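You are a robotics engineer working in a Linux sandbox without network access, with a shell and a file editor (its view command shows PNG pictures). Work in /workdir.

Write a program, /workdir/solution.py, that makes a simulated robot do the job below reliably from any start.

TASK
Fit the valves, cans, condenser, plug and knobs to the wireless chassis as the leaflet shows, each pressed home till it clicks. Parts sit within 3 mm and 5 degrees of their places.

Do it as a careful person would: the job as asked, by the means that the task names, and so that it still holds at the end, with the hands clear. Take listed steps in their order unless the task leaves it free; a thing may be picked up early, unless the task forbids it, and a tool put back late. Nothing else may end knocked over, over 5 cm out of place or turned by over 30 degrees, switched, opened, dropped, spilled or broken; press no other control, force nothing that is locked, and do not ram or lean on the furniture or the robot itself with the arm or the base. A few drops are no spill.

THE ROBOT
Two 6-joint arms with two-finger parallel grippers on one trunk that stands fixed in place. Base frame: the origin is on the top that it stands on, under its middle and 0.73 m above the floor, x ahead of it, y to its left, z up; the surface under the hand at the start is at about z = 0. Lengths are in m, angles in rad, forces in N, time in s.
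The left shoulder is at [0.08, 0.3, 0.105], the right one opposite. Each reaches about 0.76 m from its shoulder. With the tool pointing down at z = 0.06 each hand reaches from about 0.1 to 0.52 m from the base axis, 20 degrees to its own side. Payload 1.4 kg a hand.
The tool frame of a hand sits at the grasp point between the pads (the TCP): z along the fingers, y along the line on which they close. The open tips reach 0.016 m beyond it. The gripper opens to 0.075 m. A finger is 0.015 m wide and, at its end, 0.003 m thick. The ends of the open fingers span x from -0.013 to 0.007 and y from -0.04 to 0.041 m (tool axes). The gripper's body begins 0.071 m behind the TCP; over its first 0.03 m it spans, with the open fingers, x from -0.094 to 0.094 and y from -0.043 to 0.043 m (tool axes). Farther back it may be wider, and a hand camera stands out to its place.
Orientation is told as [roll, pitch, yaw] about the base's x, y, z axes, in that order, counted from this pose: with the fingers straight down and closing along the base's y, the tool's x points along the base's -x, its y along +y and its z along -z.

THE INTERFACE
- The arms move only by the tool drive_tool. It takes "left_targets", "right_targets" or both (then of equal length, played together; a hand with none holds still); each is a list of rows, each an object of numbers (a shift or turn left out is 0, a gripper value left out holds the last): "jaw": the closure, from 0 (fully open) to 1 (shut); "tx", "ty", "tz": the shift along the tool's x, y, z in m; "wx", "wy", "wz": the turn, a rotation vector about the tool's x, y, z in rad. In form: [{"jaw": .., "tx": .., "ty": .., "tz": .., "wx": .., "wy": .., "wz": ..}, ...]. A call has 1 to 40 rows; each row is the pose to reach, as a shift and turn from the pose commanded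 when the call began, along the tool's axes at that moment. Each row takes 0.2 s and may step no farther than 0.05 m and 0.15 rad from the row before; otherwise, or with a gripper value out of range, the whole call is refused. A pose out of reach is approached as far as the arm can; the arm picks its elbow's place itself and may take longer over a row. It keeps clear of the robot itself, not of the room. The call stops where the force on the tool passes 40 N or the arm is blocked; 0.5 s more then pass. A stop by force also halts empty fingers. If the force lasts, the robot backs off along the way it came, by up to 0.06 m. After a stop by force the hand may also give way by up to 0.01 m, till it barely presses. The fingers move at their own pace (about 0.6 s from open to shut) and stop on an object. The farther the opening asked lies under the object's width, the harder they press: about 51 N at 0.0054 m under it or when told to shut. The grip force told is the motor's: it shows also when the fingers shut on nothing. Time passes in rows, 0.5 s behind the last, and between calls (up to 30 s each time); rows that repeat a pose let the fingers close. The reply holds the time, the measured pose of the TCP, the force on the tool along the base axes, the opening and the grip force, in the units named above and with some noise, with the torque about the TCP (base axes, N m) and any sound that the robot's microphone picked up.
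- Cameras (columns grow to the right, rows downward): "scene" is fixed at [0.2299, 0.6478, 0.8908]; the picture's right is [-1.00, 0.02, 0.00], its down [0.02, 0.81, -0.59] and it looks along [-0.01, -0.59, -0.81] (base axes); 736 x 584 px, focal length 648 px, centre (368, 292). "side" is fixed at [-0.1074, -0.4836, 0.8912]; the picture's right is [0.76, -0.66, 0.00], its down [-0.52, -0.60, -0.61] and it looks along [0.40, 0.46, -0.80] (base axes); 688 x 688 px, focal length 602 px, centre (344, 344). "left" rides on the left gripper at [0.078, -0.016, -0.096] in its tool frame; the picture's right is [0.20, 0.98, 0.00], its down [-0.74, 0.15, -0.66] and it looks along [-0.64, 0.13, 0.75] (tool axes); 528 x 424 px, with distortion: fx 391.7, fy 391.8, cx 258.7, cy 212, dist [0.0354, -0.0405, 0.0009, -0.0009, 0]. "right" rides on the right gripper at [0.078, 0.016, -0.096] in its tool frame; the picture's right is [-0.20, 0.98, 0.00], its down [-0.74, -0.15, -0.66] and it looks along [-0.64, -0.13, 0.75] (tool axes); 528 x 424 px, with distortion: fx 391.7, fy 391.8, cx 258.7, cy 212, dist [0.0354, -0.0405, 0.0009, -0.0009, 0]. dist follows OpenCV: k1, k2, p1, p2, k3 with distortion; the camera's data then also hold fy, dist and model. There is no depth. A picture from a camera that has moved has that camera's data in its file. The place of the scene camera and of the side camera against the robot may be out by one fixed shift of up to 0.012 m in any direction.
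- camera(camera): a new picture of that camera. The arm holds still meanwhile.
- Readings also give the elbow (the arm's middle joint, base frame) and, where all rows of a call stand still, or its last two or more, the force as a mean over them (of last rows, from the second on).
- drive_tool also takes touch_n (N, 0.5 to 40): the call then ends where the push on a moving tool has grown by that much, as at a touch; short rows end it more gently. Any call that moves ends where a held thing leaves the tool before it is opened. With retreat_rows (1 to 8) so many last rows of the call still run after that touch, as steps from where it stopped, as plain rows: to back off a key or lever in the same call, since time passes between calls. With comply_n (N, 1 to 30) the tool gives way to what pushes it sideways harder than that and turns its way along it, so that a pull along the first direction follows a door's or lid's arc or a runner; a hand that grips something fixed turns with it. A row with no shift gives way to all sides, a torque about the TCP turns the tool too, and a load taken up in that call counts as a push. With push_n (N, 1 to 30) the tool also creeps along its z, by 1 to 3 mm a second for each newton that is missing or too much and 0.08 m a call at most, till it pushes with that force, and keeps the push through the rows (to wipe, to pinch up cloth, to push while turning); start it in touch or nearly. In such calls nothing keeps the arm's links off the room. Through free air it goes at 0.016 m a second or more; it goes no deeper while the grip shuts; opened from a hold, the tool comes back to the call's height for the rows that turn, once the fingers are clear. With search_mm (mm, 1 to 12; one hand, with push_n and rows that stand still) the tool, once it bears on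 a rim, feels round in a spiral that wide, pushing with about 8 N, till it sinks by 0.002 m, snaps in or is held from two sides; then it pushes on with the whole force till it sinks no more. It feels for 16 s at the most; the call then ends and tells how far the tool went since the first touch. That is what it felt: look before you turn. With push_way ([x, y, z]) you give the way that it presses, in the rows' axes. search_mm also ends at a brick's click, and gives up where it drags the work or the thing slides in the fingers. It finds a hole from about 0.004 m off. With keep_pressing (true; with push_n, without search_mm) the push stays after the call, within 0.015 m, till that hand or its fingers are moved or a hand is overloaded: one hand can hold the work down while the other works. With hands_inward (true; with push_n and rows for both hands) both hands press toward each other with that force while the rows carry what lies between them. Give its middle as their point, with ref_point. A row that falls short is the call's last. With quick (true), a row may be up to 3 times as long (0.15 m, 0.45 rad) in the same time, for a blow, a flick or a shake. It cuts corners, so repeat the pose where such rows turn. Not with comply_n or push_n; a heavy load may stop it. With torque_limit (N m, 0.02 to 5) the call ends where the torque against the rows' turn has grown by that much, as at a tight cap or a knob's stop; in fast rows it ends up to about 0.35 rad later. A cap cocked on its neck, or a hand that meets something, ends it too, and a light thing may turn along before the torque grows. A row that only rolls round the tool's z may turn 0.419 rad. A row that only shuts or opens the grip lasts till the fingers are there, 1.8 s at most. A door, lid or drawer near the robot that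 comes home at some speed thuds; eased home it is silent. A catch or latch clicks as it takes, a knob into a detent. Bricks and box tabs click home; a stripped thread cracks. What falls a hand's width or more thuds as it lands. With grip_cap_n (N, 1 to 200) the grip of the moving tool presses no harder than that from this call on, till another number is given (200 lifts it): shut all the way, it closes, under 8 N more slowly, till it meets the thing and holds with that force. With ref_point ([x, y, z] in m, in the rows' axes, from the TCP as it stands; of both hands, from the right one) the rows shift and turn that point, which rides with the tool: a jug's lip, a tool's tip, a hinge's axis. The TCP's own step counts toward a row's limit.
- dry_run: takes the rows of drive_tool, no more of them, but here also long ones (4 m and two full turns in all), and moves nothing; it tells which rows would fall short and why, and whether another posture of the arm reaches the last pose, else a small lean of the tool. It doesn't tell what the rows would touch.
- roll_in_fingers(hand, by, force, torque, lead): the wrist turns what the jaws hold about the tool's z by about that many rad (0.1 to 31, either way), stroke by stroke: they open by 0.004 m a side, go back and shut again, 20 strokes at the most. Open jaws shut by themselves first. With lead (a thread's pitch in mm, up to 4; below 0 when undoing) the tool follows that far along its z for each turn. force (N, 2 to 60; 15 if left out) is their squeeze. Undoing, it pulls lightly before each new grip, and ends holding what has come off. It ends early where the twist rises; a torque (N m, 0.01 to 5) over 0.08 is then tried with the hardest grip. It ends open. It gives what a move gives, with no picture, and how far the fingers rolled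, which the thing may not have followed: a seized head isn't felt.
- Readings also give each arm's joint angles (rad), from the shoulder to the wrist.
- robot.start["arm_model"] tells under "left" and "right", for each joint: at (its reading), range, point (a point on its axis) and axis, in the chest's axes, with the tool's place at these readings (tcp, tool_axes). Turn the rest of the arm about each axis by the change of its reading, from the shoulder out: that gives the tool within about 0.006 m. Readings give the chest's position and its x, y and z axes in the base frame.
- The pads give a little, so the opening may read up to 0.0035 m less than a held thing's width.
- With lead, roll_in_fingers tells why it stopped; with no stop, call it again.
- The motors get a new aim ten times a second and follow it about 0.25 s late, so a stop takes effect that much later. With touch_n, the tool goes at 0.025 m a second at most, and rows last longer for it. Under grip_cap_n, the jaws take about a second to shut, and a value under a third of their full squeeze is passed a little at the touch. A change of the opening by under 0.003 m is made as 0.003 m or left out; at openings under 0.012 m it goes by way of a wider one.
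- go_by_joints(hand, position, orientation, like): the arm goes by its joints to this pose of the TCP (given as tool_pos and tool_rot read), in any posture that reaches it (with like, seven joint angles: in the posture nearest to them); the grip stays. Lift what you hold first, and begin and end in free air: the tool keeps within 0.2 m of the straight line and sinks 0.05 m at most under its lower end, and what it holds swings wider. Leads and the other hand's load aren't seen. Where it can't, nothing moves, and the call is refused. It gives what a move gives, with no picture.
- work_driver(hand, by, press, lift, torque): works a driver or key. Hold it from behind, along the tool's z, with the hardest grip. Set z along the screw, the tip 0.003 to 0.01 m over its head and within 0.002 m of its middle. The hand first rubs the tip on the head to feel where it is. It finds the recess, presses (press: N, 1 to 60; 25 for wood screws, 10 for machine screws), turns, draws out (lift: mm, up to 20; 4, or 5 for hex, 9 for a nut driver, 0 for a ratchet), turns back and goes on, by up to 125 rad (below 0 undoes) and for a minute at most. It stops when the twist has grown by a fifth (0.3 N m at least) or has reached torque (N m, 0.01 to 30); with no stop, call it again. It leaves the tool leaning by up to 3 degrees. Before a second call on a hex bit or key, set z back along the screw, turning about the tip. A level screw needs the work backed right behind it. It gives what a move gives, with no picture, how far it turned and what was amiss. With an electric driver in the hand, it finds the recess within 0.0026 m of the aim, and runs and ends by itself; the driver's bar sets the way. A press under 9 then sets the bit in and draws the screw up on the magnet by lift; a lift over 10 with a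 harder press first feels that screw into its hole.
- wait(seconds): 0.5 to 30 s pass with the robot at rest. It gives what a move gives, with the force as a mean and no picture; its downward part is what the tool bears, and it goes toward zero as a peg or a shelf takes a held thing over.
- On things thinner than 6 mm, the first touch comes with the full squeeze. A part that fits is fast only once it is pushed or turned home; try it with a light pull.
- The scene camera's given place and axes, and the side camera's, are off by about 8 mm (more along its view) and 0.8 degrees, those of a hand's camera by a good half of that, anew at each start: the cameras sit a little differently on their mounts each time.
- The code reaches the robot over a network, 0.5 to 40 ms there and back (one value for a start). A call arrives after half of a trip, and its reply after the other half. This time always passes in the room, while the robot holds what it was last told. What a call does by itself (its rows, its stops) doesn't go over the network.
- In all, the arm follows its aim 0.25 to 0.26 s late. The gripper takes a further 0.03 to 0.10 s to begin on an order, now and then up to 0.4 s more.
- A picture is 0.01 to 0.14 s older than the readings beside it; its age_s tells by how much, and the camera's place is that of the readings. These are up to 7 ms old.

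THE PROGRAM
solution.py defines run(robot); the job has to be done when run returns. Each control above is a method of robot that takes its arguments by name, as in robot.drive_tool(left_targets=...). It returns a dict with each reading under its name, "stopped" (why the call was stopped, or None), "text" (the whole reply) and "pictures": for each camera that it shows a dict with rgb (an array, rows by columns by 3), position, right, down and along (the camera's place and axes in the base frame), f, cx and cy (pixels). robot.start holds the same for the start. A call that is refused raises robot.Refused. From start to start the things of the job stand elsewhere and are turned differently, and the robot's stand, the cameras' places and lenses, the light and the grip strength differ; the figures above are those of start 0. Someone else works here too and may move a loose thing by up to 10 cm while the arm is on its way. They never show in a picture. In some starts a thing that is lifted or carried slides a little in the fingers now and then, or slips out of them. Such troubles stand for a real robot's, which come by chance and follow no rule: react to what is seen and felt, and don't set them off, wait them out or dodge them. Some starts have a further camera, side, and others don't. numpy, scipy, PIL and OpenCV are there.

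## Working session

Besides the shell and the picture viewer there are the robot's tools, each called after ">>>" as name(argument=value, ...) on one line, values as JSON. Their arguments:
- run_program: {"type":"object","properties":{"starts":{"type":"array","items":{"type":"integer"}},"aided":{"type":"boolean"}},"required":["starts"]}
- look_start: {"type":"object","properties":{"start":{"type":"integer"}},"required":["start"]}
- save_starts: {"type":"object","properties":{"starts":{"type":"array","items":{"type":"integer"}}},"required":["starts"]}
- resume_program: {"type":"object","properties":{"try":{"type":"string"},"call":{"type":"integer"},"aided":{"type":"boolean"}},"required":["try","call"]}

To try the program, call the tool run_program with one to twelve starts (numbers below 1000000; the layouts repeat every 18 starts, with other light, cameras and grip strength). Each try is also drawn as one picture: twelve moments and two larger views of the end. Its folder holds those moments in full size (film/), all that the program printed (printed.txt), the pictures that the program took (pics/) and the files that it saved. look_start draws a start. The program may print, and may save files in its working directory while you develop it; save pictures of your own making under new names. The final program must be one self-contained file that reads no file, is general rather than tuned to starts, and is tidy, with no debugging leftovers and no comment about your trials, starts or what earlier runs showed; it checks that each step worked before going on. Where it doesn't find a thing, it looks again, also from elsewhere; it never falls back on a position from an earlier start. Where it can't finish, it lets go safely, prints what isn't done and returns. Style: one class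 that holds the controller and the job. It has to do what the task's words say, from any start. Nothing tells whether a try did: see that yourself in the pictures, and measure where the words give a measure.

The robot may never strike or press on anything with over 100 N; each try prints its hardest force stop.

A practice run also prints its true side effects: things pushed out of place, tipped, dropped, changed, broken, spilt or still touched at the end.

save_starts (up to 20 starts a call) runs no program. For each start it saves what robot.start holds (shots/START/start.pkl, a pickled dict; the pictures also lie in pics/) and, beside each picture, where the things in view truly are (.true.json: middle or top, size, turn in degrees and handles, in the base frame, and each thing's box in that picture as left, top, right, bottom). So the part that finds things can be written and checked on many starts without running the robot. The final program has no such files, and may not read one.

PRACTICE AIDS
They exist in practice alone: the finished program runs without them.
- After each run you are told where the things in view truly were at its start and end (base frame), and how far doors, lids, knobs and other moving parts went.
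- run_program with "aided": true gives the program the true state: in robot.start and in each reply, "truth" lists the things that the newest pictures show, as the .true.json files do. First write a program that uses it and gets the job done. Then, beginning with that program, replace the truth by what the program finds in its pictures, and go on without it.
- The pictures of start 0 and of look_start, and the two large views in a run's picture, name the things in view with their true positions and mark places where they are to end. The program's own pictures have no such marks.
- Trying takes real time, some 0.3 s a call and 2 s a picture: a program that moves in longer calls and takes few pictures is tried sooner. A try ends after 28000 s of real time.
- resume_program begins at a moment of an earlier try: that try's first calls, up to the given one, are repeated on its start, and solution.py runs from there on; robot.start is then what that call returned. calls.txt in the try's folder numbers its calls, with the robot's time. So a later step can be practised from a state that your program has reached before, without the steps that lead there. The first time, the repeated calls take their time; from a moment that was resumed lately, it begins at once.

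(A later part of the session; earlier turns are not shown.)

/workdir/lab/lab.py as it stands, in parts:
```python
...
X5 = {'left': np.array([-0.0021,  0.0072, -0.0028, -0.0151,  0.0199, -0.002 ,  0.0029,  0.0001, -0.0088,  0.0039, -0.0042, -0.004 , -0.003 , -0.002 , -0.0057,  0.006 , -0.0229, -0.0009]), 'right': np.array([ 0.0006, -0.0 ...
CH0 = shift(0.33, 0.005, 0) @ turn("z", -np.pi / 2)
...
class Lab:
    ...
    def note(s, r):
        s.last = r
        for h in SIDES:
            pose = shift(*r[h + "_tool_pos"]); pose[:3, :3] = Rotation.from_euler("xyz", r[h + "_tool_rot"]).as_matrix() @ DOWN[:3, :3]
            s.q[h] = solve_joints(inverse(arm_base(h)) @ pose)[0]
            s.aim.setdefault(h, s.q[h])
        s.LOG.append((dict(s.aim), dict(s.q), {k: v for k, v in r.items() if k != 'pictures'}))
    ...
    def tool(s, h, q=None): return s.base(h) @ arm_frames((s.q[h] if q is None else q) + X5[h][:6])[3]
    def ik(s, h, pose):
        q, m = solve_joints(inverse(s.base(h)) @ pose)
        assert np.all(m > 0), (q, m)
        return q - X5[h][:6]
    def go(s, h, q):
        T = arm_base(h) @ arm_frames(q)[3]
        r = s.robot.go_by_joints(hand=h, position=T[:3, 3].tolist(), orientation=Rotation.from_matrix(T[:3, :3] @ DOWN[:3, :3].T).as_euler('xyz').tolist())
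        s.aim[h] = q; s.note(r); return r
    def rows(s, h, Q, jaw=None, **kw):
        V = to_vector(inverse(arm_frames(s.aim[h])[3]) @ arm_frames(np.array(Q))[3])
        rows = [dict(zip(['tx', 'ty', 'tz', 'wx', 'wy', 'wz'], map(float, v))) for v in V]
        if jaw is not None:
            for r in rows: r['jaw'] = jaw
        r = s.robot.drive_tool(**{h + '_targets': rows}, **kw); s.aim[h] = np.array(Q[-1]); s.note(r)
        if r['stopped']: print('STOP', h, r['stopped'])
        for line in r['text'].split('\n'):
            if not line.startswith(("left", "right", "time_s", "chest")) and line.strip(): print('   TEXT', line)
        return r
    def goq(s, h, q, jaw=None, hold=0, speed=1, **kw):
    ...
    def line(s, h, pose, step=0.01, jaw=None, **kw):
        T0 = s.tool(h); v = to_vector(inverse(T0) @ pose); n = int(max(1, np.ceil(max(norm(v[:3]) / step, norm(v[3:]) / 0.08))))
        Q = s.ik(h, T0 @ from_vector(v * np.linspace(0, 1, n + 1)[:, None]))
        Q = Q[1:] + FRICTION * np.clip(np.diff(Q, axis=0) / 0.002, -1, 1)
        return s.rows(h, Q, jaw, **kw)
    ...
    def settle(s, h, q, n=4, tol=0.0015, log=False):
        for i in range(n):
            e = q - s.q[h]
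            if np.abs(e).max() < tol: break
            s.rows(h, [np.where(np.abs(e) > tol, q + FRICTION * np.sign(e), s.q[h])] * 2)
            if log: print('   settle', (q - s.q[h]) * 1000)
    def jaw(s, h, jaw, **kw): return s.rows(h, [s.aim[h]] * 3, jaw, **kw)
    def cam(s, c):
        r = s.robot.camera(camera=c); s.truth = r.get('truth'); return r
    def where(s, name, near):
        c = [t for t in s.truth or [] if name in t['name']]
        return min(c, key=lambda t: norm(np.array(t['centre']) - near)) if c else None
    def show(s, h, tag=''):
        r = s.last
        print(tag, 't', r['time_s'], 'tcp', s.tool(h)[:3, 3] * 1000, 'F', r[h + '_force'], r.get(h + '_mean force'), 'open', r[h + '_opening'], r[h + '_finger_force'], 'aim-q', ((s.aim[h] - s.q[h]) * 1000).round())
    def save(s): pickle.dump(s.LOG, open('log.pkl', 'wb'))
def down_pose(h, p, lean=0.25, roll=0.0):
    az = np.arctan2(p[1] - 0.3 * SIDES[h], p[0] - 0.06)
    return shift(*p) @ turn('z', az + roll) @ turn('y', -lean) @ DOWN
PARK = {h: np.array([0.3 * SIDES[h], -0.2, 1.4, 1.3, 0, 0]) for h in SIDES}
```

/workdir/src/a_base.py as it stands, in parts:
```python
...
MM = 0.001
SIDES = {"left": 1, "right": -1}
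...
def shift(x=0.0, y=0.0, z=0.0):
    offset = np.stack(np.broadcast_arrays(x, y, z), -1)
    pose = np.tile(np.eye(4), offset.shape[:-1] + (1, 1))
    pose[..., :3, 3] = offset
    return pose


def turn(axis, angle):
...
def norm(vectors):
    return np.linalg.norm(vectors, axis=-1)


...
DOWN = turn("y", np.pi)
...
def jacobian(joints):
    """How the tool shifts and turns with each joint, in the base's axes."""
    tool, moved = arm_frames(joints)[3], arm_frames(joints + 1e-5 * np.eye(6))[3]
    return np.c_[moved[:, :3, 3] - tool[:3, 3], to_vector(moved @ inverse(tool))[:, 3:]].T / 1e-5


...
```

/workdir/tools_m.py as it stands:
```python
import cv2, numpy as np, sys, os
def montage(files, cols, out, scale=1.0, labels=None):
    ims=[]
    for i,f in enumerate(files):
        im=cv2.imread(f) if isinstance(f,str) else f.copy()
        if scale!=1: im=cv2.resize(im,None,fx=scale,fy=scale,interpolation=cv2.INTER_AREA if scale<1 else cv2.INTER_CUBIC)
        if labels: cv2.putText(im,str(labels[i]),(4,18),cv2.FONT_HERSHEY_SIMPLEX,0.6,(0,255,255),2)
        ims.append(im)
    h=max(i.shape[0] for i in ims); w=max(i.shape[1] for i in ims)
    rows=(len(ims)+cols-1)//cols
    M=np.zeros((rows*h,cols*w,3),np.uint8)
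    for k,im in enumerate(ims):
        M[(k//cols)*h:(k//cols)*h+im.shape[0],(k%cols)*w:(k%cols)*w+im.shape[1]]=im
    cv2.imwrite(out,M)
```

```bash
cd /workdir && cat runs/008_start0/printed.txt
```

```text
dither slow
[ 11.  14.  12. -23. -20.  34.] [ 2.9  2.8  2.7 -5.6 -4.7  4.9] [-0.7246 -0.7506  1.338 ]
[  8.  30. -41.  29.  14. -27.] [ 1.7 10.8 -5.7  2.2  2.  -9.7] [-0.517  -1.2959  2.5803]
[ 12. -23.  14.  14. -26.  50.] [ -1.  -17.5   3.   -0.   -3.6   2.2] [ 0.3893  1.7688 -5.523 ]
[ -7. -14.   6. -11.  11.  -9.] [ -4.2 -13.4   5.1  -6.8  -0.2  -6.3] [-0.2376  1.5831 -2.6607]
[  3.  12. -14. -22.  12. -29.] [-1.6  3.5 -5.6 -6.2  4.8 -7.2] [-2.3282 -1.5721 -0.6807]
[-13. -12.  14.  14.  16. -29.] [ 2.  -5.8  4.2  3.9 -0.  -2.5] [1.9283 0.8573 0.216 ]
dither dbl
[ -5.  19. -26.  26.  18. -40.] [ 0.1 -1.4 -1.9 -1.3  1.1 -0.5] [-0.3928 -0.4992 -0.9864]
[  7.  17. -17. -21. -23.  53.] [-2.2 -0.5  1.7 -7.6  1.9 -3.6] [-1.49   -0.4609  0.0192]
[ 10. -23.  26. -25. -20.  25.] [-0.5 -0.7 -5.2  1.9 -0.3 -0.7] [-0.5468 -0.3164 -1.6278]
[ -5.  20. -31.  36.  15. -20.] [ 1.  -1.4  1.2 -1.7 -0.7 -1.6] [ 0.08   -0.1773 -0.2172]
[ -8. -17.  17. -26.  -5.  12.] [ 0.1 -4.6 -1.4 -2.4  0.4 -1.8] [-0.4581 -0.356  -1.7915]
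[  8.  19. -27. -12.  14. -30.] [-0.2 -4.4 -5.5  1.9  2.2 -0.9] [-0.1225 -0.6078 -3.0382]
dither big
[  4. -15.  11.  21. -20.  43.] [  0.1 -11.   -0.1  -0.4  -1.1   4.7] [ 0.3374  0.3568 -3.4529]
[ -3. -15.  12. -14. -10.  21.] [ -0.7 -10.2   4.3  -5.6   0.8   0.1] [ 0.0378  0.0724 -1.9643]
[  8.  11. -15.  17. -20.  18.] [ 0.8 -1.7 -2.1 -1.  -1.6  3.3] [-0.3303 -0.616  -1.2095]
[-14. -20.  17. -22.  28. -64.] [-1.4 -6.   2.9 -2.2  1.7 -6.4] [ 0.1077  0.4798 -0.7592]
[  9.  14. -15.  17.  16. -31.] [ 2.9 -3.6  3.8 -4.2  1.1 -2.5] [ 0.6828 -0.768  -0.1394]
[ -6. -19.  16.  18.   1.   7.] [ 1.5 -5.4  1.1  1.6 -1.5  4.6] [ 1.0705  0.1584 -0.9031]
settle
   settle [-2.4322 -1.6236  3.2906 -0.3837  5.3152 -0.6899]
   settle [ 3.5506 -1.9579  3.9252  0.2169 -4.6374 -0.684 ]
   settle [-2.8365 -2.1061  0.3269 -0.9335  5.1101 -1.2146]
   settle [ 3.6402 -0.8748 -1.4028  0.4075 -4.4224  0.1681]
[  9.  11. -17. -12. -28.  48.] [ 3.6 -0.9 -1.4  0.4 -4.4  0.2] [ 0.415  -0.5142 -0.6883]
   settle [-0.1203  0.0557 -2.4634 -5.0117 -3.8143 -2.9305]
   settle [-1.6302 -1.1302  7.7524 -2.4468  4.0068  1.445 ]
   settle [ 0.0966 -1.3558  6.6521  3.283  -5.0916  2.1928]
   settle [-0.3749 -1.1105  5.5715 -9.274   3.5019  1.5094]
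[ -8.  26. -23.  41.   8. -22.] [-0.4 -1.1  5.6 -9.3  3.5  1.5] [-0.397  -1.1979  0.7985]
   settle [-1.1242 -3.5215  1.0213 -2.7174 -5.2554 -1.7834]
   settle [-2.2252 -2.9732  2.9674  3.0102  2.749  -1.1513]
   settle [-2.1163 -3.6529  2.7175 -9.8658 -2.8981 -1.9358]
   settle [ 0.1447 -3.8978  2.9612 -6.3179  7.0182 -1.2216]
[ -7. -13.  11. -26.  23. -37.] [ 0.1 -3.9  3.  -6.3  7.  -1.2] [ 0.0899 -1.366  -0.6713]
   settle [-2.164   0.3655 -5.5938 -7.584  -1.8444  0.2949]
   settle [ 5.4229  0.0102 -4.4016 -0.8309  3.1463  1.2147]
   settle [-1.5422  1.0352 -4.5761  0.2372 -3.6786  0.7974]
   settle [ 4.0347  0.4246 -1.9798 -1.2697  7.2877  1.3465]
[  7.  -4. -22.  19.  14. -29.] [ 4.   0.4 -2.  -1.3  7.3  1.3] [ 1.4112 -2.3285 -0.5044]
   settle [-3.6936  2.7347 -4.3339 -4.718   0.4092 -2.6677]
   settle [ 2.7933  1.1626 -4.1996 -0.3675 -2.8693  4.4983]
   settle [-2.9999  2.3799 -1.7243  1.3368  5.714   0.8589]
   settle [ 4.0757  1.1885 -1.2476  0.6841 -9.7313  2.879 ]
[  5. -13.  14.  16.  13. -19.] [ 4.1  1.2 -1.2  0.7 -9.7  2.9] [-0.238   0.1009  0.1209]
   settle [ -0.6095   4.8995 -10.8898  -0.4438   8.2348  -1.4757]
   settle [ 1.4678  2.7708 -7.8146 -1.7645 -6.0212 -0.549 ]
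   settle [ 3.5019  1.0674 -5.4857  3.5317  3.5693  0.1674]
   settle [-1.9591  1.6688 -3.5066 -3.8385 -4.1613 -1.1682]
[  6.  22. -29.   9.  -9.  10.] [-2.   1.7 -3.5 -3.8 -4.2 -1.2] [-2.1522 -0.6612 -0.5852]
```

```bash
cd /workdir && cat >> lab/lab.py <<'E'
import builtins
_out = open('out.txt', 'w')
def print(*a): builtins.print(*a, file=_out, flush=True)
def settle2(s, h, q, n=4, tol=0.002):
    if not hasattr(s, 'fr'): s.fr = {k: np.array([6, 16, 17, 19, 13, 12]) * 1e-3 for k in SIDES}
    for i in range(n):
        e = q - s.q[h]; go = np.abs(e) > tol
        if not go.any(): break
        s.rows(h, [np.where(go, q + s.fr[h] * np.sign(e), s.q[h])] * 2)
        s.fr[h] = np.clip(s.fr[h] + 0.6 * go * np.sign(e) * (q - s.q[h]), 0.003, 0.03)
    print('  settled', ((q - s.q[h]) * 1000).round(1), (s.fr[h] * 1000).round())
Lab.settle = settle2
def grasp_tf(height, phi, spin, depth=0.0):
    """tool in part frame: TCP on the axis at height; phi: part's top leans toward +x_tool"""
    return shift(z=height) @ turn('z', spin) @ DOWN @ turn('y', phi) @ shift(z=depth)
E
cat > lab/t2.py <<'E'
def fit(S, name, start, L, grip_h, seat, enter, mode, off=(0, 0), phi=0.26):
    h = 'right'
    az = np.arctan2(start[1] + 0.3, start[0] - 0.06)
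    P = shift(*start); G = grasp_tf(grip_h, phi, az)
    print('tool z', (P @ G)[:3, 2])
    S.goq(h, S.ik(h, shift(z=0.06) @ P @ G), jaw=0.2); S.line(h, P @ G); S.settle(h, S.ik(h, P @ G)); S.show(h, 'at grasp')
    S.cam(h)
    S.jaw(h, 1.0); S.show(h, 'closed')
    S.line(h, shift(z=0.14 - grip_h - start[2]) @ P @ G); S.cam(h); t = S.where(name, S.tool(h)[:3, 3]); print(t); S.show(h, 'lifted')
    goal = CH0 @ shift(*(MM * np.array(seat))); az2 = np.arctan2(goal[1, 3] + 0.3, goal[0, 3] - 0.06); G2 = grasp_tf(grip_h, phi, az2)
    above = shift(off[0], off[1], MM * (enter - seat[2] + 4)) @ goal @ G2
    S.goq(h, S.ik(h, shift(z=0.04) @ above)); S.line(h, above); S.settle(h, S.ik(h, above)); S.cam(h); t = S.where(name, S.tool(h)[:3, 3]); print(t, 'goal', goal[:3, 3]); S.show(h, 'above')
    above = shift(goal[0, 3] + off[0] - t['centre'][0], goal[1, 3] + off[1] - t['centre'][1], 0) @ S.tool(h)
    S.settle(h, S.ik(h, above)); S.cam(h); print(S.where(name, S.tool(h)[:3, 3])); S.show(h, 'above2')
    if mode == 'rows':
        for k in range(1, 16):
            q = S.ik(h, shift(z=-0.003 * k) @ above); d = S.ik(h, shift(z=-0.001) @ above) - S.ik(h, above)
            r = S.rows(h, [q + S.fr[h] * np.clip(d / 0.001, -1, 1)] * 2); S.show(h, 'down %d' % (3 * k))
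            if r['stopped'] or 'click' in r['text']: break
    else:
        way = (S.tool(h)[:3, :3].T @ [0, 0, -1]).tolist()
        r = S.rows(h, [S.aim[h]] * 10, push_n=30, push_way=way, search_mm=4); S.show(h, 'search'); print(r['text'])
    S.cam(h); print(S.where(name, S.tool(h)[:3, 3]))
    S.rows(h, [S.aim[h]] * 2); S.show(h, 'still')
    if mode == 'rows' and not r['stopped']: S.rows(h, [S.q[h]] * 2); S.show(h, 'relaxed')
    S.jaw(h, 0.2); S.show(h, 'opened'); S.cam(h); print(S.where(name, S.tool(h)[:3, 3]))
    S.line(h, shift(z=0.05) @ S.tool(h)); S.show(h, 'up')
    S.go(h, S.q[h]); S.show(h, 'sync'); S.cam(h); print(S.where(name, goal[:3, 3]))
def run(robot):
    S = Lab(robot)
    try:
        for h in SIDES: S.go(h, S.ik(h, down_pose(h, [0.33, 0.3 * SIDES[h], 0.22], 0.4))); S.goq(h, PARK[h])
        fit(S, 'condenser', [0.415, -0.337, 0.01], 0.06, 0.048, (25, 63, 40), 51, 'rows')
        fit(S, 'cream knob', [0.303, -0.2, 0.01], 0.02, 0.018, (-35, -64, 46), 58, 'rows', phi=0.2)
        fit(S, 'brown knob', [0.243, -0.27, 0.01], 0.02, 0.018, (40, -64, 46), 58, 'search', off=(0.002, 0.001), phi=0.1)
    finally: S.save()
E
cat src/a_base.py lab/lab.py lab/t2.py > solution.py
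```

```text
(no output)
```

>>> run_program(starts=[0], aided=true)

```text
start 0: the program crashed; ended at 5 s after 4 calls; force stops 0; side effects: none; picture: runs/009_start0/film.png
truly, at the start (base frame, m): wireless chassis middle [0.33, 0.005, 0.04], turned -90.0 degrees; red valve middle [0.143, 0.346, 0.016], turned 139.0 degrees; gold valve middle [0.366, 0.211, 0.027], turned 35.0 degrees; grey valve middle [0.429, 0.383, 0.015], turned 86.0 degrees; slim glass valve middle [0.286, 0.193, 0.024], turned 128.0 degrees; fat glass valve middle [0.327, 0.369, 0.02], turned 83.0 degrees; screening can middle [0.413, -0.188, 0.029], turned 137.0 degrees; screening can middle [0.563, -0.345, 0.019], turned 152.0 degrees; blue condenser middle [0.415, -0.337, 0.04], turned -90.0 degrees; brown knob middle [0.263, -0.352, 0.02], turned 45.0 degrees; cream knob middle [0.303, -0.2, 0.02], turned -92.0 degrees; brown knob middle [0.243, -0.27, 0.02], turned -9.0 degrees; black voltage plug middle [0.342, -0.284, 0.017], turned -73.0 degrees; valve board middle [0.34, 0.27, 0.01], turned -90.0 degrees; knob board middle [0.34, -0.275, 0.011], turned -90.0 degrees; checked cloth middle [0.33, 0.477, 0.022], its own corners [[0.297, 0.388, 0.001], [0.413, 0.452, 0.001], [0.427, 0.48, 0.001], [0.192, 0.529, 0.001]], 28% lying open
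truly, at the end (base frame, m): wireless chassis middle [0.33, 0.005, 0.04], turned -90.0 degrees; red valve middle [0.143, 0.346, 0.016], turned 139.0 degrees; gold valve middle [0.366, 0.211, 0.027], turned 35.0 degrees; grey valve middle [0.429, 0.383, 0.015], turned 86.0 degrees; slim glass valve middle [0.286, 0.193, 0.024], turned 128.0 degrees; fat glass valve middle [0.327, 0.369, 0.02], turned 83.0 degrees; screening can middle [0.413, -0.188, 0.029], turned 137.0 degrees; screening can middle [0.563, -0.345, 0.019], turned 152.0 degrees; blue condenser middle [0.415, -0.337, 0.04], turned -90.0 degrees; brown knob middle [0.263, -0.352, 0.02], turned 45.0 degrees; cream knob middle [0.303, -0.2, 0.02], turned -92.0 degrees; brown knob middle [0.243, -0.27, 0.02], turned -9.0 degrees; black voltage plug middle [0.342, -0.284, 0.017], turned -73.0 degrees; yellow shirt middle [0.317, -0.479, 0.024], its own corners (two of the hem, then the upper outer ends) [[0.221, -0.466, 0.005], [0.403, -0.391, 0.003], [0.36, -0.454, 0.008], [0.323, -0.534, 0.003]], the middle of its top edge [0.293, -0.413, 0.001], 20% lying open; checked cloth middle [0.33, 0.477, 0.022], its own corners [[0.297, 0.388, 0.001], [0.413, 0.452, 0.001], [0.427, 0.48, 0.001], [0.192, 0.529, 0.001]], 28% lying open; knob board middle [0.34, -0.275, 0.011], turned -90.0 degrees
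Traceback (most recent call last):
  File "solution.py", line 428, in run
    fit(S, 'condenser', [0.415, -0.337, 0.01], 0.06, 0.048, (25, 63, 40), 51, 'rows')
    ~~~^^^^^^^^^^^^^^^^^^^^^^^^^^^^^^^^^^^^^^^^^^^^^^^^^^^^^^^^^^^^^^^^^^^^^^^^^^^^^^
  File "solution.py", line 401, in fit
    S.goq(h, S.ik(h, shift(z=0.06) @ P @ G), jaw=0.2); S.line(h, P @ G); S.settle(h, S.ik(h, P @ G)); S.show(h, 'at grasp')
             ~~~~^^^^^^^^^^^^^^^^^^^^^^^^^^
  File "solution.py", line 329, in ik
    assert np.all(m > 0), (q, m)
           ~~~~~~^^^^^^^
AssertionError: (array([-0.1076,  0.7726,  0.8612,  1.7794,  0.0055, -0.0051]), np.float64(-0.2433723829256782))
```

```bash
cd /workdir && cat runs/009_start0/out.txt
```

```text
tool z [-0.2557  0.0266 -0.9664]
```

```bash
cd /workdir && sed -i "s/@ DOWN @ turn('y', phi) @ shift(z=depth)/@ DOWN @ turn('y', -phi) @ shift(z=depth)/" lab/lab.py && cat > lab/mock.py <<'E'
"""kinematic mock: checks row limits only"""
import sys, os, pickle, runpy, json, numpy as np
from scipy.spatial.transform import Rotation as Rot
R0 = np.diag([-1., 1, -1])
class Mock:
    class Refused(Exception): pass
    def __init__(s, n=0):
        s.start = pickle.load(open(f'/workdir/shots/{n}/start.pkl', 'rb')); s.start['truth'] = json.load(open(f'/workdir/shots/{n}/pics/000_scene.true.json'))['things']
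        s.p = {h: np.array(s.start[h + '_tool_pos']) for h in ('left', 'right')}
        s.R = {h: Rot.from_euler('xyz', s.start[h + '_tool_rot']).as_matrix() @ R0 for h in s.p}; s.n = 0
    def reply(s):
        s.n += 1; r = dict(s.start); r['text'] = ''
        for h in s.p: r[h + '_tool_pos'] = s.p[h].tolist(); r[h + '_tool_rot'] = Rot.from_matrix(s.R[h] @ R0).as_euler('xyz').tolist()
        return r
    def go_by_joints(s, hand, position, orientation):
        s.p[hand] = np.array(position); s.R[hand] = Rot.from_euler('xyz', orientation).as_matrix() @ R0; return s.reply()
    def drive_tool(s, **kw):
        for h in s.p:
            rows = kw.get(h + '_targets')
            if not rows: continue
            assert len(rows) <= 40
            V = np.array([[0] * 6] + [[r.get(k, 0) for k in ('tx', 'ty', 'tz', 'wx', 'wy', 'wz')] for r in rows], float)
            assert np.linalg.norm(np.diff(V[:, :3], axis=0), axis=1).max() <= 0.05
            assert (Rot.from_rotvec(V[:-1, 3:]).inv() * Rot.from_rotvec(V[1:, 3:])).magnitude().max() <= 0.15
            s.p[h] = s.p[h] + s.R[h] @ V[-1, :3]; s.R[h] = s.R[h] @ Rot.from_rotvec(V[-1, 3:]).as_matrix()
        return s.reply()
    def camera(s, camera): return s.reply()
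    def wait(s, seconds): return s.reply()
    def dry_run(s, **kw): return s.reply()
os.makedirs('/tmp/mock', exist_ok=True); os.chdir('/tmp/mock')
m = Mock(); runpy.run_path('/workdir/solution.py')['run'](m); print('ok', m.n, 'calls')
E
sed -i "s/above = shift(goal\[0, 3\] + off\[0\] - t\['centre'\]\[0\], goal\[1, 3\] + off\[1\] - t\['centre'\]\[1\], 0) @ S.tool(h)/above = shift(*np.clip(goal[:2, 3] + off - t['centre'][:2], -0.006, 0.006), 0) @ S.tool(h)/" lab/t2.py
cat src/a_base.py lab/lab.py lab/t2.py > solution.py; python3 lab/mock.py 2>&1 | tail -5
```

```text
             ~~~~^^^^^^^^^^^^^^^^^^^^^^^^^^
  File "/workdir/solution.py", line 329, in ik
    assert np.all(m > 0), (q, m)
           ~~~~~~^^^^^^^
AssertionError: (array([ 0.7114,  0.7053,  0.7555,  1.6871, -0.247 ,  1.5837]), np.float64(-0.15114068951352166))
```

```bash
cd /workdir && python3 - <<'E'
s=open('lab/t2.py').read()
s=s.replace("goal = CH0 @ shift(*(MM * np.array(seat)));","goal = shift(*(CH0 @ shift(*(MM * np.array(seat))))[:3, 3]);")
s=s.replace("S.goq(h, S.ik(h, shift(z=0.04) @ above))","S.goq(h, S.ik(h, shift(z=0.025) @ above @ turn('y', -0.1)))")
s=s.replace("S.line(h, shift(z=0.05) @ S.tool(h)); S.show(h, 'up')","S.line(h, shift(z=0.045) @ S.tool(h) @ turn('y', -0.1)); S.show(h, 'up')")
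s=s.replace("51, 'rows')","51, 'rows', phi=0.33)")
open('lab/t2.py','w').write(s)
E
cat src/a_base.py lab/lab.py lab/t2.py > solution.py; python3 lab/mock.py 2>&1 | tail -5
```

```text
ok 124 calls
```

>>> run_program(starts=[0], aided=true)

```text
start 0: the program ran to its end; ended at 123 s after 113 calls; force stops 0; side effects: none; picture: runs/010_start0/film.png
truly, at the start (base frame, m): wireless chassis middle [0.33, 0.005, 0.04], turned -90.0 degrees; red valve middle [0.143, 0.346, 0.016], turned 139.0 degrees; gold valve middle [0.366, 0.211, 0.027], turned 35.0 degrees; grey valve middle [0.429, 0.383, 0.015], turned 86.0 degrees; slim glass valve middle [0.286, 0.193, 0.024], turned 128.0 degrees; fat glass valve middle [0.327, 0.369, 0.02], turned 83.0 degrees; screening can middle [0.413, -0.188, 0.029], turned 137.0 degrees; screening can middle [0.563, -0.345, 0.019], turned 152.0 degrees; blue condenser middle [0.415, -0.337, 0.04], turned -90.0 degrees; brown knob middle [0.263, -0.352, 0.02], turned 45.0 degrees; cream knob middle [0.303, -0.2, 0.02], turned -92.0 degrees; brown knob middle [0.243, -0.27, 0.02], turned -9.0 degrees; black voltage plug middle [0.342, -0.284, 0.017], turned -73.0 degrees; valve board middle [0.34, 0.27, 0.01], turned -90.0 degrees; knob board middle [0.34, -0.275, 0.011], turned -90.0 degrees; checked cloth middle [0.33, 0.477, 0.022], its own corners [[0.297, 0.388, 0.001], [0.413, 0.452, 0.001], [0.427, 0.48, 0.001], [0.192, 0.529, 0.001]], 28% lying open
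truly, at the end (base frame, m): wireless chassis middle [0.33, 0.005, 0.04], turned -90.0 degrees; red valve middle [0.143, 0.346, 0.016], turned 139.0 degrees; gold valve middle [0.366, 0.211, 0.027], turned 35.0 degrees; grey valve middle [0.429, 0.383, 0.015], turned 86.0 degrees; slim glass valve middle [0.286, 0.193, 0.024], turned 128.0 degrees; fat glass valve middle [0.327, 0.369, 0.02], turned 83.0 degrees; screening can middle [0.409, -0.191, 0.029], turned -137.0 degrees; screening can middle [0.563, -0.345, 0.019], turned 152.0 degrees; blue condenser middle [0.393, -0.02, 0.071], turned -43.0 degrees; brown knob middle [0.263, -0.352, 0.02], turned 45.0 degrees; cream knob middle [0.266, 0.04, 0.057], turned -55.0 degrees; brown knob middle [0.268, -0.001, 0.054], turned -54.0 degrees; black voltage plug middle [0.342, -0.284, 0.017], turned -73.0 degrees; knob board middle [0.34, -0.275, 0.011], turned -90.0 degrees; checked cloth middle [0.33, 0.477, 0.022], its own corners [[0.297, 0.388, 0.001], [0.413, 0.452, 0.001], [0.427, 0.48, 0.001], [0.192, 0.529, 0.001]], 28% lying open; valve board middle [0.34, 0.27, 0.01], turned -90.0 degrees
```

```bash
cd /workdir && cat runs/010_start0/out.txt | cut -c1-220
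```

```text
tool z [ 0.3223 -0.0336 -0.946 ]
  settled [ 0.4 -0.8 -1.6 -0.9 -1.8 -0.1] [ 7. 16. 16. 19. 12. 10.]
at grasp t 10.9 tcp [ 414.2853 -336.7684   57.2609] F [-1.2, -0.2, -0.4] None open 0.06 0.0 aim-q [ 2. -0.  0. -0. 11. 10.]
closed t 12.5 tcp [ 414.2889 -335.881    57.1441] F [-1.2, -0.2, 0.3] [-0.33, 0.1, -0.29] open 0.0289 51.4 aim-q [ 1.  1. -2.  2.  9.  6.]
{'name': 'blue condenser', 'centre': [0.416, -0.337, 0.117], 'size': [0.03, 0.03, 0.06], 'yaw': -90.0, 'tilt': 0, 'foot_top_z': [0.087, 0.147]}
lifted t 14.8 tcp [ 415.4298 -336.5736  134.3517] F [-3.3, 0.2, -3.1] None open 0.0288 51.1 aim-q [ -1.   5. -24.  28.  -5.  -7.]
  settled [ 1.4  1.7 -2.  -0.4 -2.7  5.9] [ 6. 15. 19. 20. 12. 10.]
{'name': 'blue condenser', 'centre': [0.393, -0.019, 0.086], 'size': [0.03, 0.03, 0.06], 'yaw': -44.0, 'tilt': 0, 'foot_top_z': [0.056, 0.117]} goal [ 0.393 -0.02   0.04 ]
above t 22.1 tcp [392.8455 -20.6856 103.1091] F [-1.2, -0.1, 0.1] None open 0.0288 50.5 aim-q [-5.  1. -1. -0. -1. -8.]
  settled [-0.5 -2.5 -7.3 -1.1  2.2 -0.5] [ 7. 18. 30. 19.  8. 10.]
{'name': 'blue condenser', 'centre': [0.391, -0.022, 0.083], 'size': [0.03, 0.03, 0.06], 'yaw': -43.0, 'tilt': 1, 'foot_top_z': [0.053, 0.113]}
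above2 t 25.7 tcp [391.4486 -23.1182  99.9456] F [-1.8, -1.2, -2.1] None open 0.0289 52.0 aim-q [ -7.  -1. -34.  18.   9.  -1.]
down 3 t 26.7 tcp [392.1308 -21.5905  93.2546] F [3.4, 4.7, 1.2] None open 0.0289 50.5 aim-q [-2. -4.  6.  3.  2.  0.]
down 6 t 27.6 tcp [392.2484 -21.6089  91.0437] F [3.0, 2.5, 1.2] None open 0.0289 51.3 aim-q [-2. -4.  9.  1.  1.  2.]
down 9 t 28.5 tcp [392.3751 -21.7367  87.7461] F [2.8, 2.6, 1.7] None open 0.0288 51.3 aim-q [-1. -4.  8.  2.  1.  3.]
down 12 t 29.4 tcp [392.3793 -21.6411  87.4455] F [4.4, 4.3, 5.2] None open 0.0288 50.8 aim-q [-1. -4. 19. -9.  1.  3.]
down 15 t 30.3 tcp [392.0941 -21.4464  87.1782] F [4.3, 3.7, 6.0] None open 0.0288 50.9 aim-q [ -2.   1.  21. -11.   1.   2.]
down 18 t 31.2 tcp [392.1025 -21.1435  87.4137] F [4.1, 2.6, 6.3] None open 0.0288 50.9 aim-q [ -2.   6.  26. -16.   1.   1.]
down 21 t 32.1 tcp [392.4016 -21.3342  87.1813] F [4.7, 3.0, 7.9] None open 0.0288 50.3 aim-q [ -2.   9.  32. -22.   1.   2.]
down 24 t 33.1 tcp [392.1152 -21.4319  86.8913] F [3.2, 3.0, 8.8] None open 0.0288 51.2 aim-q [ -2.  18.  29. -21.   1.   2.]
down 27 t 34.0 tcp [391.6286 -21.1478  86.5835] F [2.9, 2.2, 10.1] None open 0.0288 50.4 aim-q [ -3.  19.  38. -31.   1.   1.]
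down 30 t 34.9 tcp [391.7331 -21.5339  86.4127] F [1.6, 2.1, 9.8] None open 0.0288 50.7 aim-q [ -2.  27.  37. -32.   2.  -0.]
down 33 t 35.8 tcp [391.8329 -21.9251  86.0794] F [2.6, 2.1, 11.3] None open 0.0288 50.7 aim-q [ -1.  31.  40. -37.   1.   1.]
down 36 t 36.7 tcp [391.5476 -21.7304  85.825 ] F [2.2, 2.2, 13.2] None open 0.0288 52.0 aim-q [ -2.  37.  43. -41.   2.   0.]
down 39 t 37.6 tcp [391.4572 -22.024   85.4639] F [0.8, 0.2, 13.6] None open 0.0288 50.6 aim-q [ -1.  44.  42. -42.   2.  -1.]
down 42 t 38.5 tcp [391.1723 -21.8291  85.2095] F [0.6, 1.4, 14.3] None open 0.0288 50.3 aim-q [ -2.  50.  44. -46.   3.  -2.]
down 45 t 39.5 tcp [390.9816 -21.7365  84.7943] F [0.2, 0.4, 15.3] None open 0.0288 51.4 aim-q [ -3.  53.  50. -54.   3.  -2.]
{'name': 'blue condenser', 'centre': [0.392, -0.021, 0.071], 'size': [0.03, 0.03, 0.06], 'yaw': -44.0, 'tilt': 3, 'foot_top_z': [0.04, 0.101]}
still t 40.4 tcp [390.985  -21.734   84.7696] F [-0.5, -0.1, 15.2] [0.05, -0.03, 15.42] open 0.0288 51.0 aim-q [ -3.  54.  47. -51.   3.  -2.]
relaxed t 41.3 tcp [391.2643 -21.899   87.0243] F [0.8, 0.3, 3.8] None open 0.0288 51.4 aim-q [ 1.  4.  3. -3. -0.  1.]
opened t 42.6 tcp [391.0683 -21.8039  87.0212] F [1.9, 1.0, 1.2] [1.73, 1.37, 2.23] open 0.0598 0.0 aim-q [ 0.  4.  2. -2. -0.  0.]
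{'name': 'blue condenser', 'centre': [0.393, -0.02, 0.071], 'size': [0.03, 0.03, 0.06], 'yaw': -43.0, 'tilt': 0, 'foot_top_z': [0.041, 0.101]}
up t 44.1 tcp [390.6654 -23.5624 126.111 ] F [0.6, -0.5, -2.6] None open 0.0598 0.0 aim-q [  1. -25. -22.  19.  -0.  -1.]
sync t 44.9 tcp [390.3721 -23.1637 126.2812] F [0.1, -0.3, 0.7] None open 0.0598 0.0 aim-q [-1.  2. -2.  2. -2.  1.]
{'name': 'blue condenser', 'centre': [0.393, -0.02, 0.071], 'size': [0.03, 0.03, 0.06], 'yaw': -43.0, 'tilt': 0, 'foot_top_z': [0.041, 0.101]}
tool z [ 0.1837  0.0756 -0.9801]
  settled [-3.5 -1.8 -1.9 -3.2  0.4 -0.2] [ 6. 18. 13. 15.  8. 10.]
at grasp t 52.2 tcp [ 301.2564 -199.8619   27.117 ] F [1.1, 0.4, 1.1] None open 0.0598 0.1 aim-q [-5.  0. 13. 13.  1. -2.]
closed t 54.0 tcp [ 300.743  -200.732    27.3549] F [2.4, 0.9, 1.8] [1.67, 1.03, 1.41] open 0.0368 50.2 aim-q [-3.  1. 13.  9.  1. -2.]
{'name': 'cream knob', 'centre': [0.304, -0.199, 0.131], 'size': [0.038, 0.038, 0.02], 'yaw': -92.0, 'tilt': 0, 'foot_top_z': [0.121, 0.141]}
lifted t 56.9 tcp [ 302.9837 -199.7995  137.6561] F [-3.2, -2.2, -3.4] None open 0.0368 50.2 aim-q [ -3.  12. -21.  25.   1.  -3.]
  settled [ 1.6 -6.7  0.9 -4.2 -1.   1.6] [ 6. 14. 19. 12. 11. 10.]
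{'name': 'cream knob', 'centre': [0.266, 0.04, 0.07], 'size': [0.038, 0.038, 0.02], 'yaw': -55.0, 'tilt': 0, 'foot_top_z': [0.06, 0.081]} goal [0.266 0.04  0.046]
above t 63.8 tcp [266.0105  38.9246  77.7316] F [-2.2, -3.8, -1.3] None open 0.0368 50.4 aim-q [  1.  11.   3.  11. -12.   1.]
  settled [ 0. -0.  0. -0. -0.  0.] [ 6. 14. 19. 12. 11. 10.]
{'name': 'cream knob', 'centre': [0.266, 0.04, 0.07], 'size': [0.038, 0.038, 0.02], 'yaw': -55.0, 'tilt': 0, 'foot_top_z': [0.06, 0.081]}
above2 t 63.8 tcp [266.0105  38.9246  77.7316] F [-2.2, -3.8, -1.3] None open 0.0368 50.4 aim-q [  1.  11.   3.  11. -12.   1.]
down 3 t 64.8 tcp [265.1241  37.6068  75.7695] F [0.9, 1.7, 1.1] None open 0.0368 50.4 aim-q [  1.   7.  18. -18.  -2.  -1.]
down 6 t 65.7 tcp [265.9398  38.591   73.622 ] F [0.8, 1.4, 1.9] None open 0.0368 50.5 aim-q [  1.   6.  22. -18.  -2.  -0.]
down 9 t 66.6 tcp [265.87    38.561   70.7219] F [0.3, 1.4, 2.3] None open 0.0368 50.1 aim-q [  1.   7.  22. -18.  -2.  -1.]
down 12 t 67.5 tcp [265.908   38.3208  66.4998] F [0.7, 2.1, 1.3] None open 0.0368 51.0 aim-q [  2.   9.  14. -10.  -2.  -0.]
down 15 t 68.4 tcp [265.7301  38.3001  64.6857] F [0.9, 2.2, 4.2] None open 0.0368 50.9 aim-q [  1.  11.  16. -13.  -2.  -1.]
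down 18 t 69.3 tcp [265.5399  38.5942  64.5814] F [1.1, 2.3, 5.8] None open 0.0368 50.5 aim-q [  1.  12.  26. -24.  -2.  -1.]
down 21 t 70.2 tcp [265.7388  38.6944  64.3578] F [1.3, 3.5, 9.1] None open 0.0368 50.2 aim-q [  1.  14.  33. -32.  -2.  -1.]
down 24 t 71.1 tcp [265.8394  38.7941  64.2205] F [2.1, 3.4, 9.8] None open 0.0368 50.2 aim-q [  1.  18.  39. -38.  -2.  -1.]
down 27 t 72.1 tcp [265.8407  38.7931  64.0953] F [1.3, 4.1, 9.6] None open 0.0368 50.9 aim-q [  1.  22.  45. -46.  -2.  -1.]
down 30 t 73.0 tcp [265.6504  38.7862  63.6301] F [2.2, 3.5, 11.4] None open 0.0368 50.9 aim-q [  1.  29.  45. -48.  -2.  -1.]
down 33 t 73.9 tcp [265.6533  38.7845  63.3797] F [1.3, 1.6, 12.4] None open 0.0368 50.2 aim-q [  1.  35.  47. -52.  -2.  -1.]
down 36 t 74.8 tcp [265.557   38.682   63.1415] F [0.9, 2.0, 13.0] None open 0.0368 50.1 aim-q [  1.  40.  50. -57.  -2.  -1.]
down 39 t 75.7 tcp [265.4582  38.5826  63.1906] F [1.0, 1.0, 14.7] None open 0.0368 50.5 aim-q [  1.  47.  52. -63.  -2.  -1.]
down 42 t 76.6 tcp [265.5491  38.389   62.8062] F [0.0, 0.6, 16.5] None open 0.0368 50.5 aim-q [  2.  57.  49. -62.  -4.   1.]
down 45 t 77.5 tcp [265.1637  38.4817  62.5381] F [0.6, 0.4, 17.7] None open 0.0368 50.6 aim-q [  2.  64.  49. -64.  -4.  -0.]
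{'name': 'cream knob', 'centre': [0.266, 0.04, 0.057], 'size': [0.038, 0.038, 0.02], 'yaw': -55.0, 'tilt': 2, 'foot_top_z': [0.046, 0.068]}
still t 78.5 tcp [265.3562  38.286   62.5417] F [-0.3, -0.1, 15.8] [-0.03, 0.42, 16.76] open 0.0368 50.8 aim-q [  2.  65.  48. -64.  -4.   0.]
relaxed t 79.4 tcp [266.1259  38.3166  64.7981] F [-0.5, -0.4, 3.2] None open 0.0368 50.7 aim-q [ 1.  3.  4. -3.  2.  1.]
opened t 80.7 tcp [265.7386  38.6096  64.8914] F [-0.5, -0.3, 0.0] [-0.35, -0.42, 0.29] open 0.0598 0.0 aim-q [-0.  3.  5. -4.  2. -0.]
{'name': 'cream knob', 'centre': [0.266, 0.04, 0.057], 'size': [0.038, 0.038, 0.02], 'yaw': -55.0, 'tilt': 0, 'foot_top_z': [0.047, 0.067]}
up t 82.2 tcp [266.2695  38.4198 107.3967] F [0.0, -0.4, -3.2] None open 0.0598 0.0 aim-q [ -0. -29.  -6.  11.  -1.  -0.]
sync t 83.0 tcp [265.7673  38.2134 107.2187] F [0.8, -0.1, 0.1] None open 0.0598 0.1 aim-q [ 0. -0. -0. -2. -3.  2.]
{'name': 'cream knob', 'centre': [0.266, 0.04, 0.057], 'size': [0.038, 0.038, 0.02], 'yaw': -55.0, 'tilt': 0, 'foot_top_z': [0.047, 0.067]}
tool z [ 0.0985  0.0162 -0.995 ]
  settled [-1.7 -1.1 -0.2  1.9 -0.9 -1.6] [ 3. 15. 19. 13.  9. 10.]
at grasp t 90.3 tcp [ 243.2098 -269.438    27.7304] F [-1.5, -0.3, -0.7] None open 0.0598 0.1 aim-q [ 1. -2. -0.  1. -9. -1.]
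closed t 91.7 tcp [ 243.2114 -269.2514   27.7291] F [-1.7, -0.8, 0.4] [-1.11, -0.59, -0.11] open 0.0258 50.8 aim-q [ 0. -2.  0.  1. -9. -1.]
{'name': 'brown knob', 'centre': [0.242, -0.269, 0.131], 'size': [0.027, 0.027, 0.02], 'yaw': -9.0, 'tilt': 1, 'foot_top_z': [0.12, 0.141]}
lifted t 94.6 tcp [ 242.3986 -269.5388  137.8065] F [-2.9, 0.6, -4.2] None open 0.0258 51.7 aim-q [ -2.  10. -21.  22.  -3.  -7.]
  settled [ 0.3 -0.2  0.2 -1.5  1.   0.3] [ 3. 15. 19. 14.  9. 10.]
{'name': 'brown knob', 'centre': [0.267, -0.035, 0.073], 'size': [0.027, 0.027, 0.02], 'yaw': 34.0, 'tilt': 0, 'foot_top_z': [0.063, 0.083]} goal [ 0.266 -0.035  0.046]
above t 99.6 tcp [268.0299 -34.4162  80.0318] F [-1.5, -1.3, -1.0] None open 0.0258 51.0 aim-q [ -2.   0.  -0. -15.  -0. -10.]
  settled [ 1.2  0.8 -0.6  0.8 -1.9 -0.8] [ 3. 15. 19. 14.  9. 10.]
{'name': 'brown knob', 'centre': [0.268, -0.033, 0.073], 'size': [0.027, 0.027, 0.02], 'yaw': 34.0, 'tilt': 0, 'foot_top_z': [0.063, 0.083]}
above2 t 100.6 tcp [269.1112 -33.399   80.1257] F [-3.0, -5.4, -1.4] None open 0.0258 51.3 aim-q [  2.  15. -19.  -1.  -2.  -0.]
   TEXT the right tool went since the first touch: [-0.0003, 0.0, -0.0003]
search t 118.5 tcp [270.4123 -26.5256  74.6566] F [0.9, -2.6, 10.6] [1.12, -1.29, 9.21] open 0.0258 51.1 aim-q [-33.  49. -82.  92.  58. -30.]
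time_s: 118.5
left_tool_pos: [0.328, 0.3819, 0.2872]
left_tool_rot: [-0.004, -0.623, 0.302]
left_force: [0.7, -0.1, 0.0]
left_mean force: [0.55, -0.01, 0.38]
left_wrist_torque: [-0.05, 0.06, 0.01]
left_opening: 0.075
left_finger_force: 0.1
left_joint angles: [-0.297, -0.197, 0.0, 1.4, 1.314, 1.571, 0.003]
left_elbow: [0.03, 0.291, 0.3641]
right_tool_pos: [0.2668, -0.0156, 0.0801]
right_tool_rot: [-0.04, -0.215, 0.93]
right_force: [0.9, -2.6, 10.6]
right_mean force: [1.12, -1.29, 9.21]
right_wrist_torque: [-0.13, 0.12, 0.03]
right_opening: 0.0258
right_finger_force: 51.1
right_joint angles: [0.96, 0.284, 0.0, 1.663, 0.981, 1.618, 0.03]
right_elbow: [0.1139, -0.223, 0.358]
right joints allow a turn about the tool's z of: [2.094, -2.094]
the right tool went since the first touch: [-0.0003, 0.0, -0.0003]
chest position: [-0.0001, -0.0001, 0.105]
chest axes: [[1.0, 0.0, 0.0001], [0.0, 1.0, 0.0], [-0.0001, 0.0, 1.0]]
{'name': 'brown knob', 'centre': [0.273, -0.028, 0.07], 'size': [0.027, 0.027, 0.02], 'yaw': 34.0, 'tilt': 4, 'foot_top_z': [0.058, 0.081]}
still t 119.4 tcp [270.4132 -26.5232  74.6579] F [1.7, -3.1, 10.3] [1.2, -3.17, 11.17] open 0.0258 50.4 aim-q [-33.  49. -82.  92.  59. -33.]
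opened t 120.7 tcp [260.2405 -25.418   56.2544] F [0.1, -1.0, 1.5] [0.54, -0.94, 3.04] open 0.0597 0.1 aim-q [ -37.    5. -100.   99.   16.  -51.]
{'name': 'brown knob', 'centre': [0.268, -0.001, 0.054], 'size': [0.027, 0.027, 0.02], 'yaw': -54.0, 'tilt': 90, 'foot_top_z': [0.038, 0.069]}
up t 122.2 tcp [249.9416 -17.7619  77.0804] F [2.4, 3.2, 0.6] None open 0.0597 0.1 aim-q [ -44.  -19. -108.  124.   12.  -40.]
sync t 123.0 tcp [250.2391 -17.9602  76.786 ] F [0.0, -0.7, 0.3] None open 0.0597 0.0 aim-q [ 1. -0. -1.  1.  1. -0.]
{'name': 'brown knob', 'centre': [0.268, -0.001, 0.054], 'size': [0.027, 0.027, 0.02], 'yaw': -54.0, 'tilt': 90, 'foot_top_z': [0.038, 0.069]}
```

```bash
cd /workdir
python3 - <<'E'
import pickle,sys; sys.path.insert(0,'src')
from a_base import *
np.set_printoptions(precision=3,suppress=True,linewidth=200)
L=pickle.load(open('runs/010_start0/log.pkl','rb'))
A=[];B=[]
for aim,q,r in L[3:85]:
    h='right'; J=jacobian(q[h]); w=np.r_[r[h+'_force'],r[h+'_wrist_torque']]
    A.append(aim[h]-q[h]); B.append(-J.T@w)
A=np.array(A);B=np.array(B)
for j in range(6):
    c=np.linalg.lstsq(np.c_[A[:,j],np.ones(len(A))],B[:,j],rcond=None)[0]; print(j,c,np.std(B[:,j]-c[0]*A[:,j]-c[1]),np.std(B[:,j]))
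for k in range(20,32): print((A[k]*1000).round(),B[k])
E
```

```text
0 [15.723 -0.021] 0.19352816673684245 0.20381379237418817
1 [89.082  0.348] 1.4200397148671233 2.2713733747234817
2 [83.801  0.094] 0.7477429993739784 2.1530842388164535
3 [-12.898  -0.026] 0.8043389903803754 0.859790449125606
4 [ 0.781 -0.016] 0.10439420250301787 0.1044465405689518
5 [ 4.751 -0.003] 0.03402388255339553 0.04139185504201448
[-2. -4.  9.  1.  1.  2.] [ 0.043  0.498  1.275  0.958  0.023 -0.001]
[-1. -4.  8.  2.  1.  3.] [-0.078  0.719  1.417  0.961 -0.01   0.023]
[-1. -4. 19. -9.  1.  3.] [-0.162  2.129  2.957  1.601 -0.087 -0.023]
[ -2.   1.  21. -11.   1.   2.] [ 0.02   2.388  3.022  1.461 -0.014 -0.015]
[ -2.   6.  26. -16.   1.   1.] [0.318 2.514 2.916 1.285 0.157 0.048]
[ -2.   9.  32. -22.   1.   2.] [0.356 3.146 3.537 1.493 0.107 0.027]
[ -2.  18.  29. -21.   1.   2.] [-0.084  3.572  3.61   1.344 -0.046 -0.001]
[ -3.  19.  38. -31.   1.   1.] [ 0.116  3.983  3.696  1.11   0.004 -0.014]
[ -2.  27.  37. -32.   2.  -0.] [-0.255  3.881  3.395  0.894 -0.119 -0.014]
[ -1.  31.  40. -37.   1.   1.] [0.041 4.488 4.026 1.134 0.006 0.012]
[ -2.  37.  43. -41.   2.   0.] [-0.116  5.26   4.543  1.175 -0.094 -0.011]
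[ -1.  44.  42. -42.   2.  -1.] [0.143 5.4   4.092 0.657 0.01  0.017]
```

```bash
cd /workdir && python3 -c "
from tools_m import *
import glob
f=sorted(glob.glob('runs/010_start0/pics/*right.png'))[1:]
print(len(f))
montage([f[i] for i in (0,2,4,6,7,9,11,13,16)],3,'tmp/m.png',0.9)
"
```

```text
21
```

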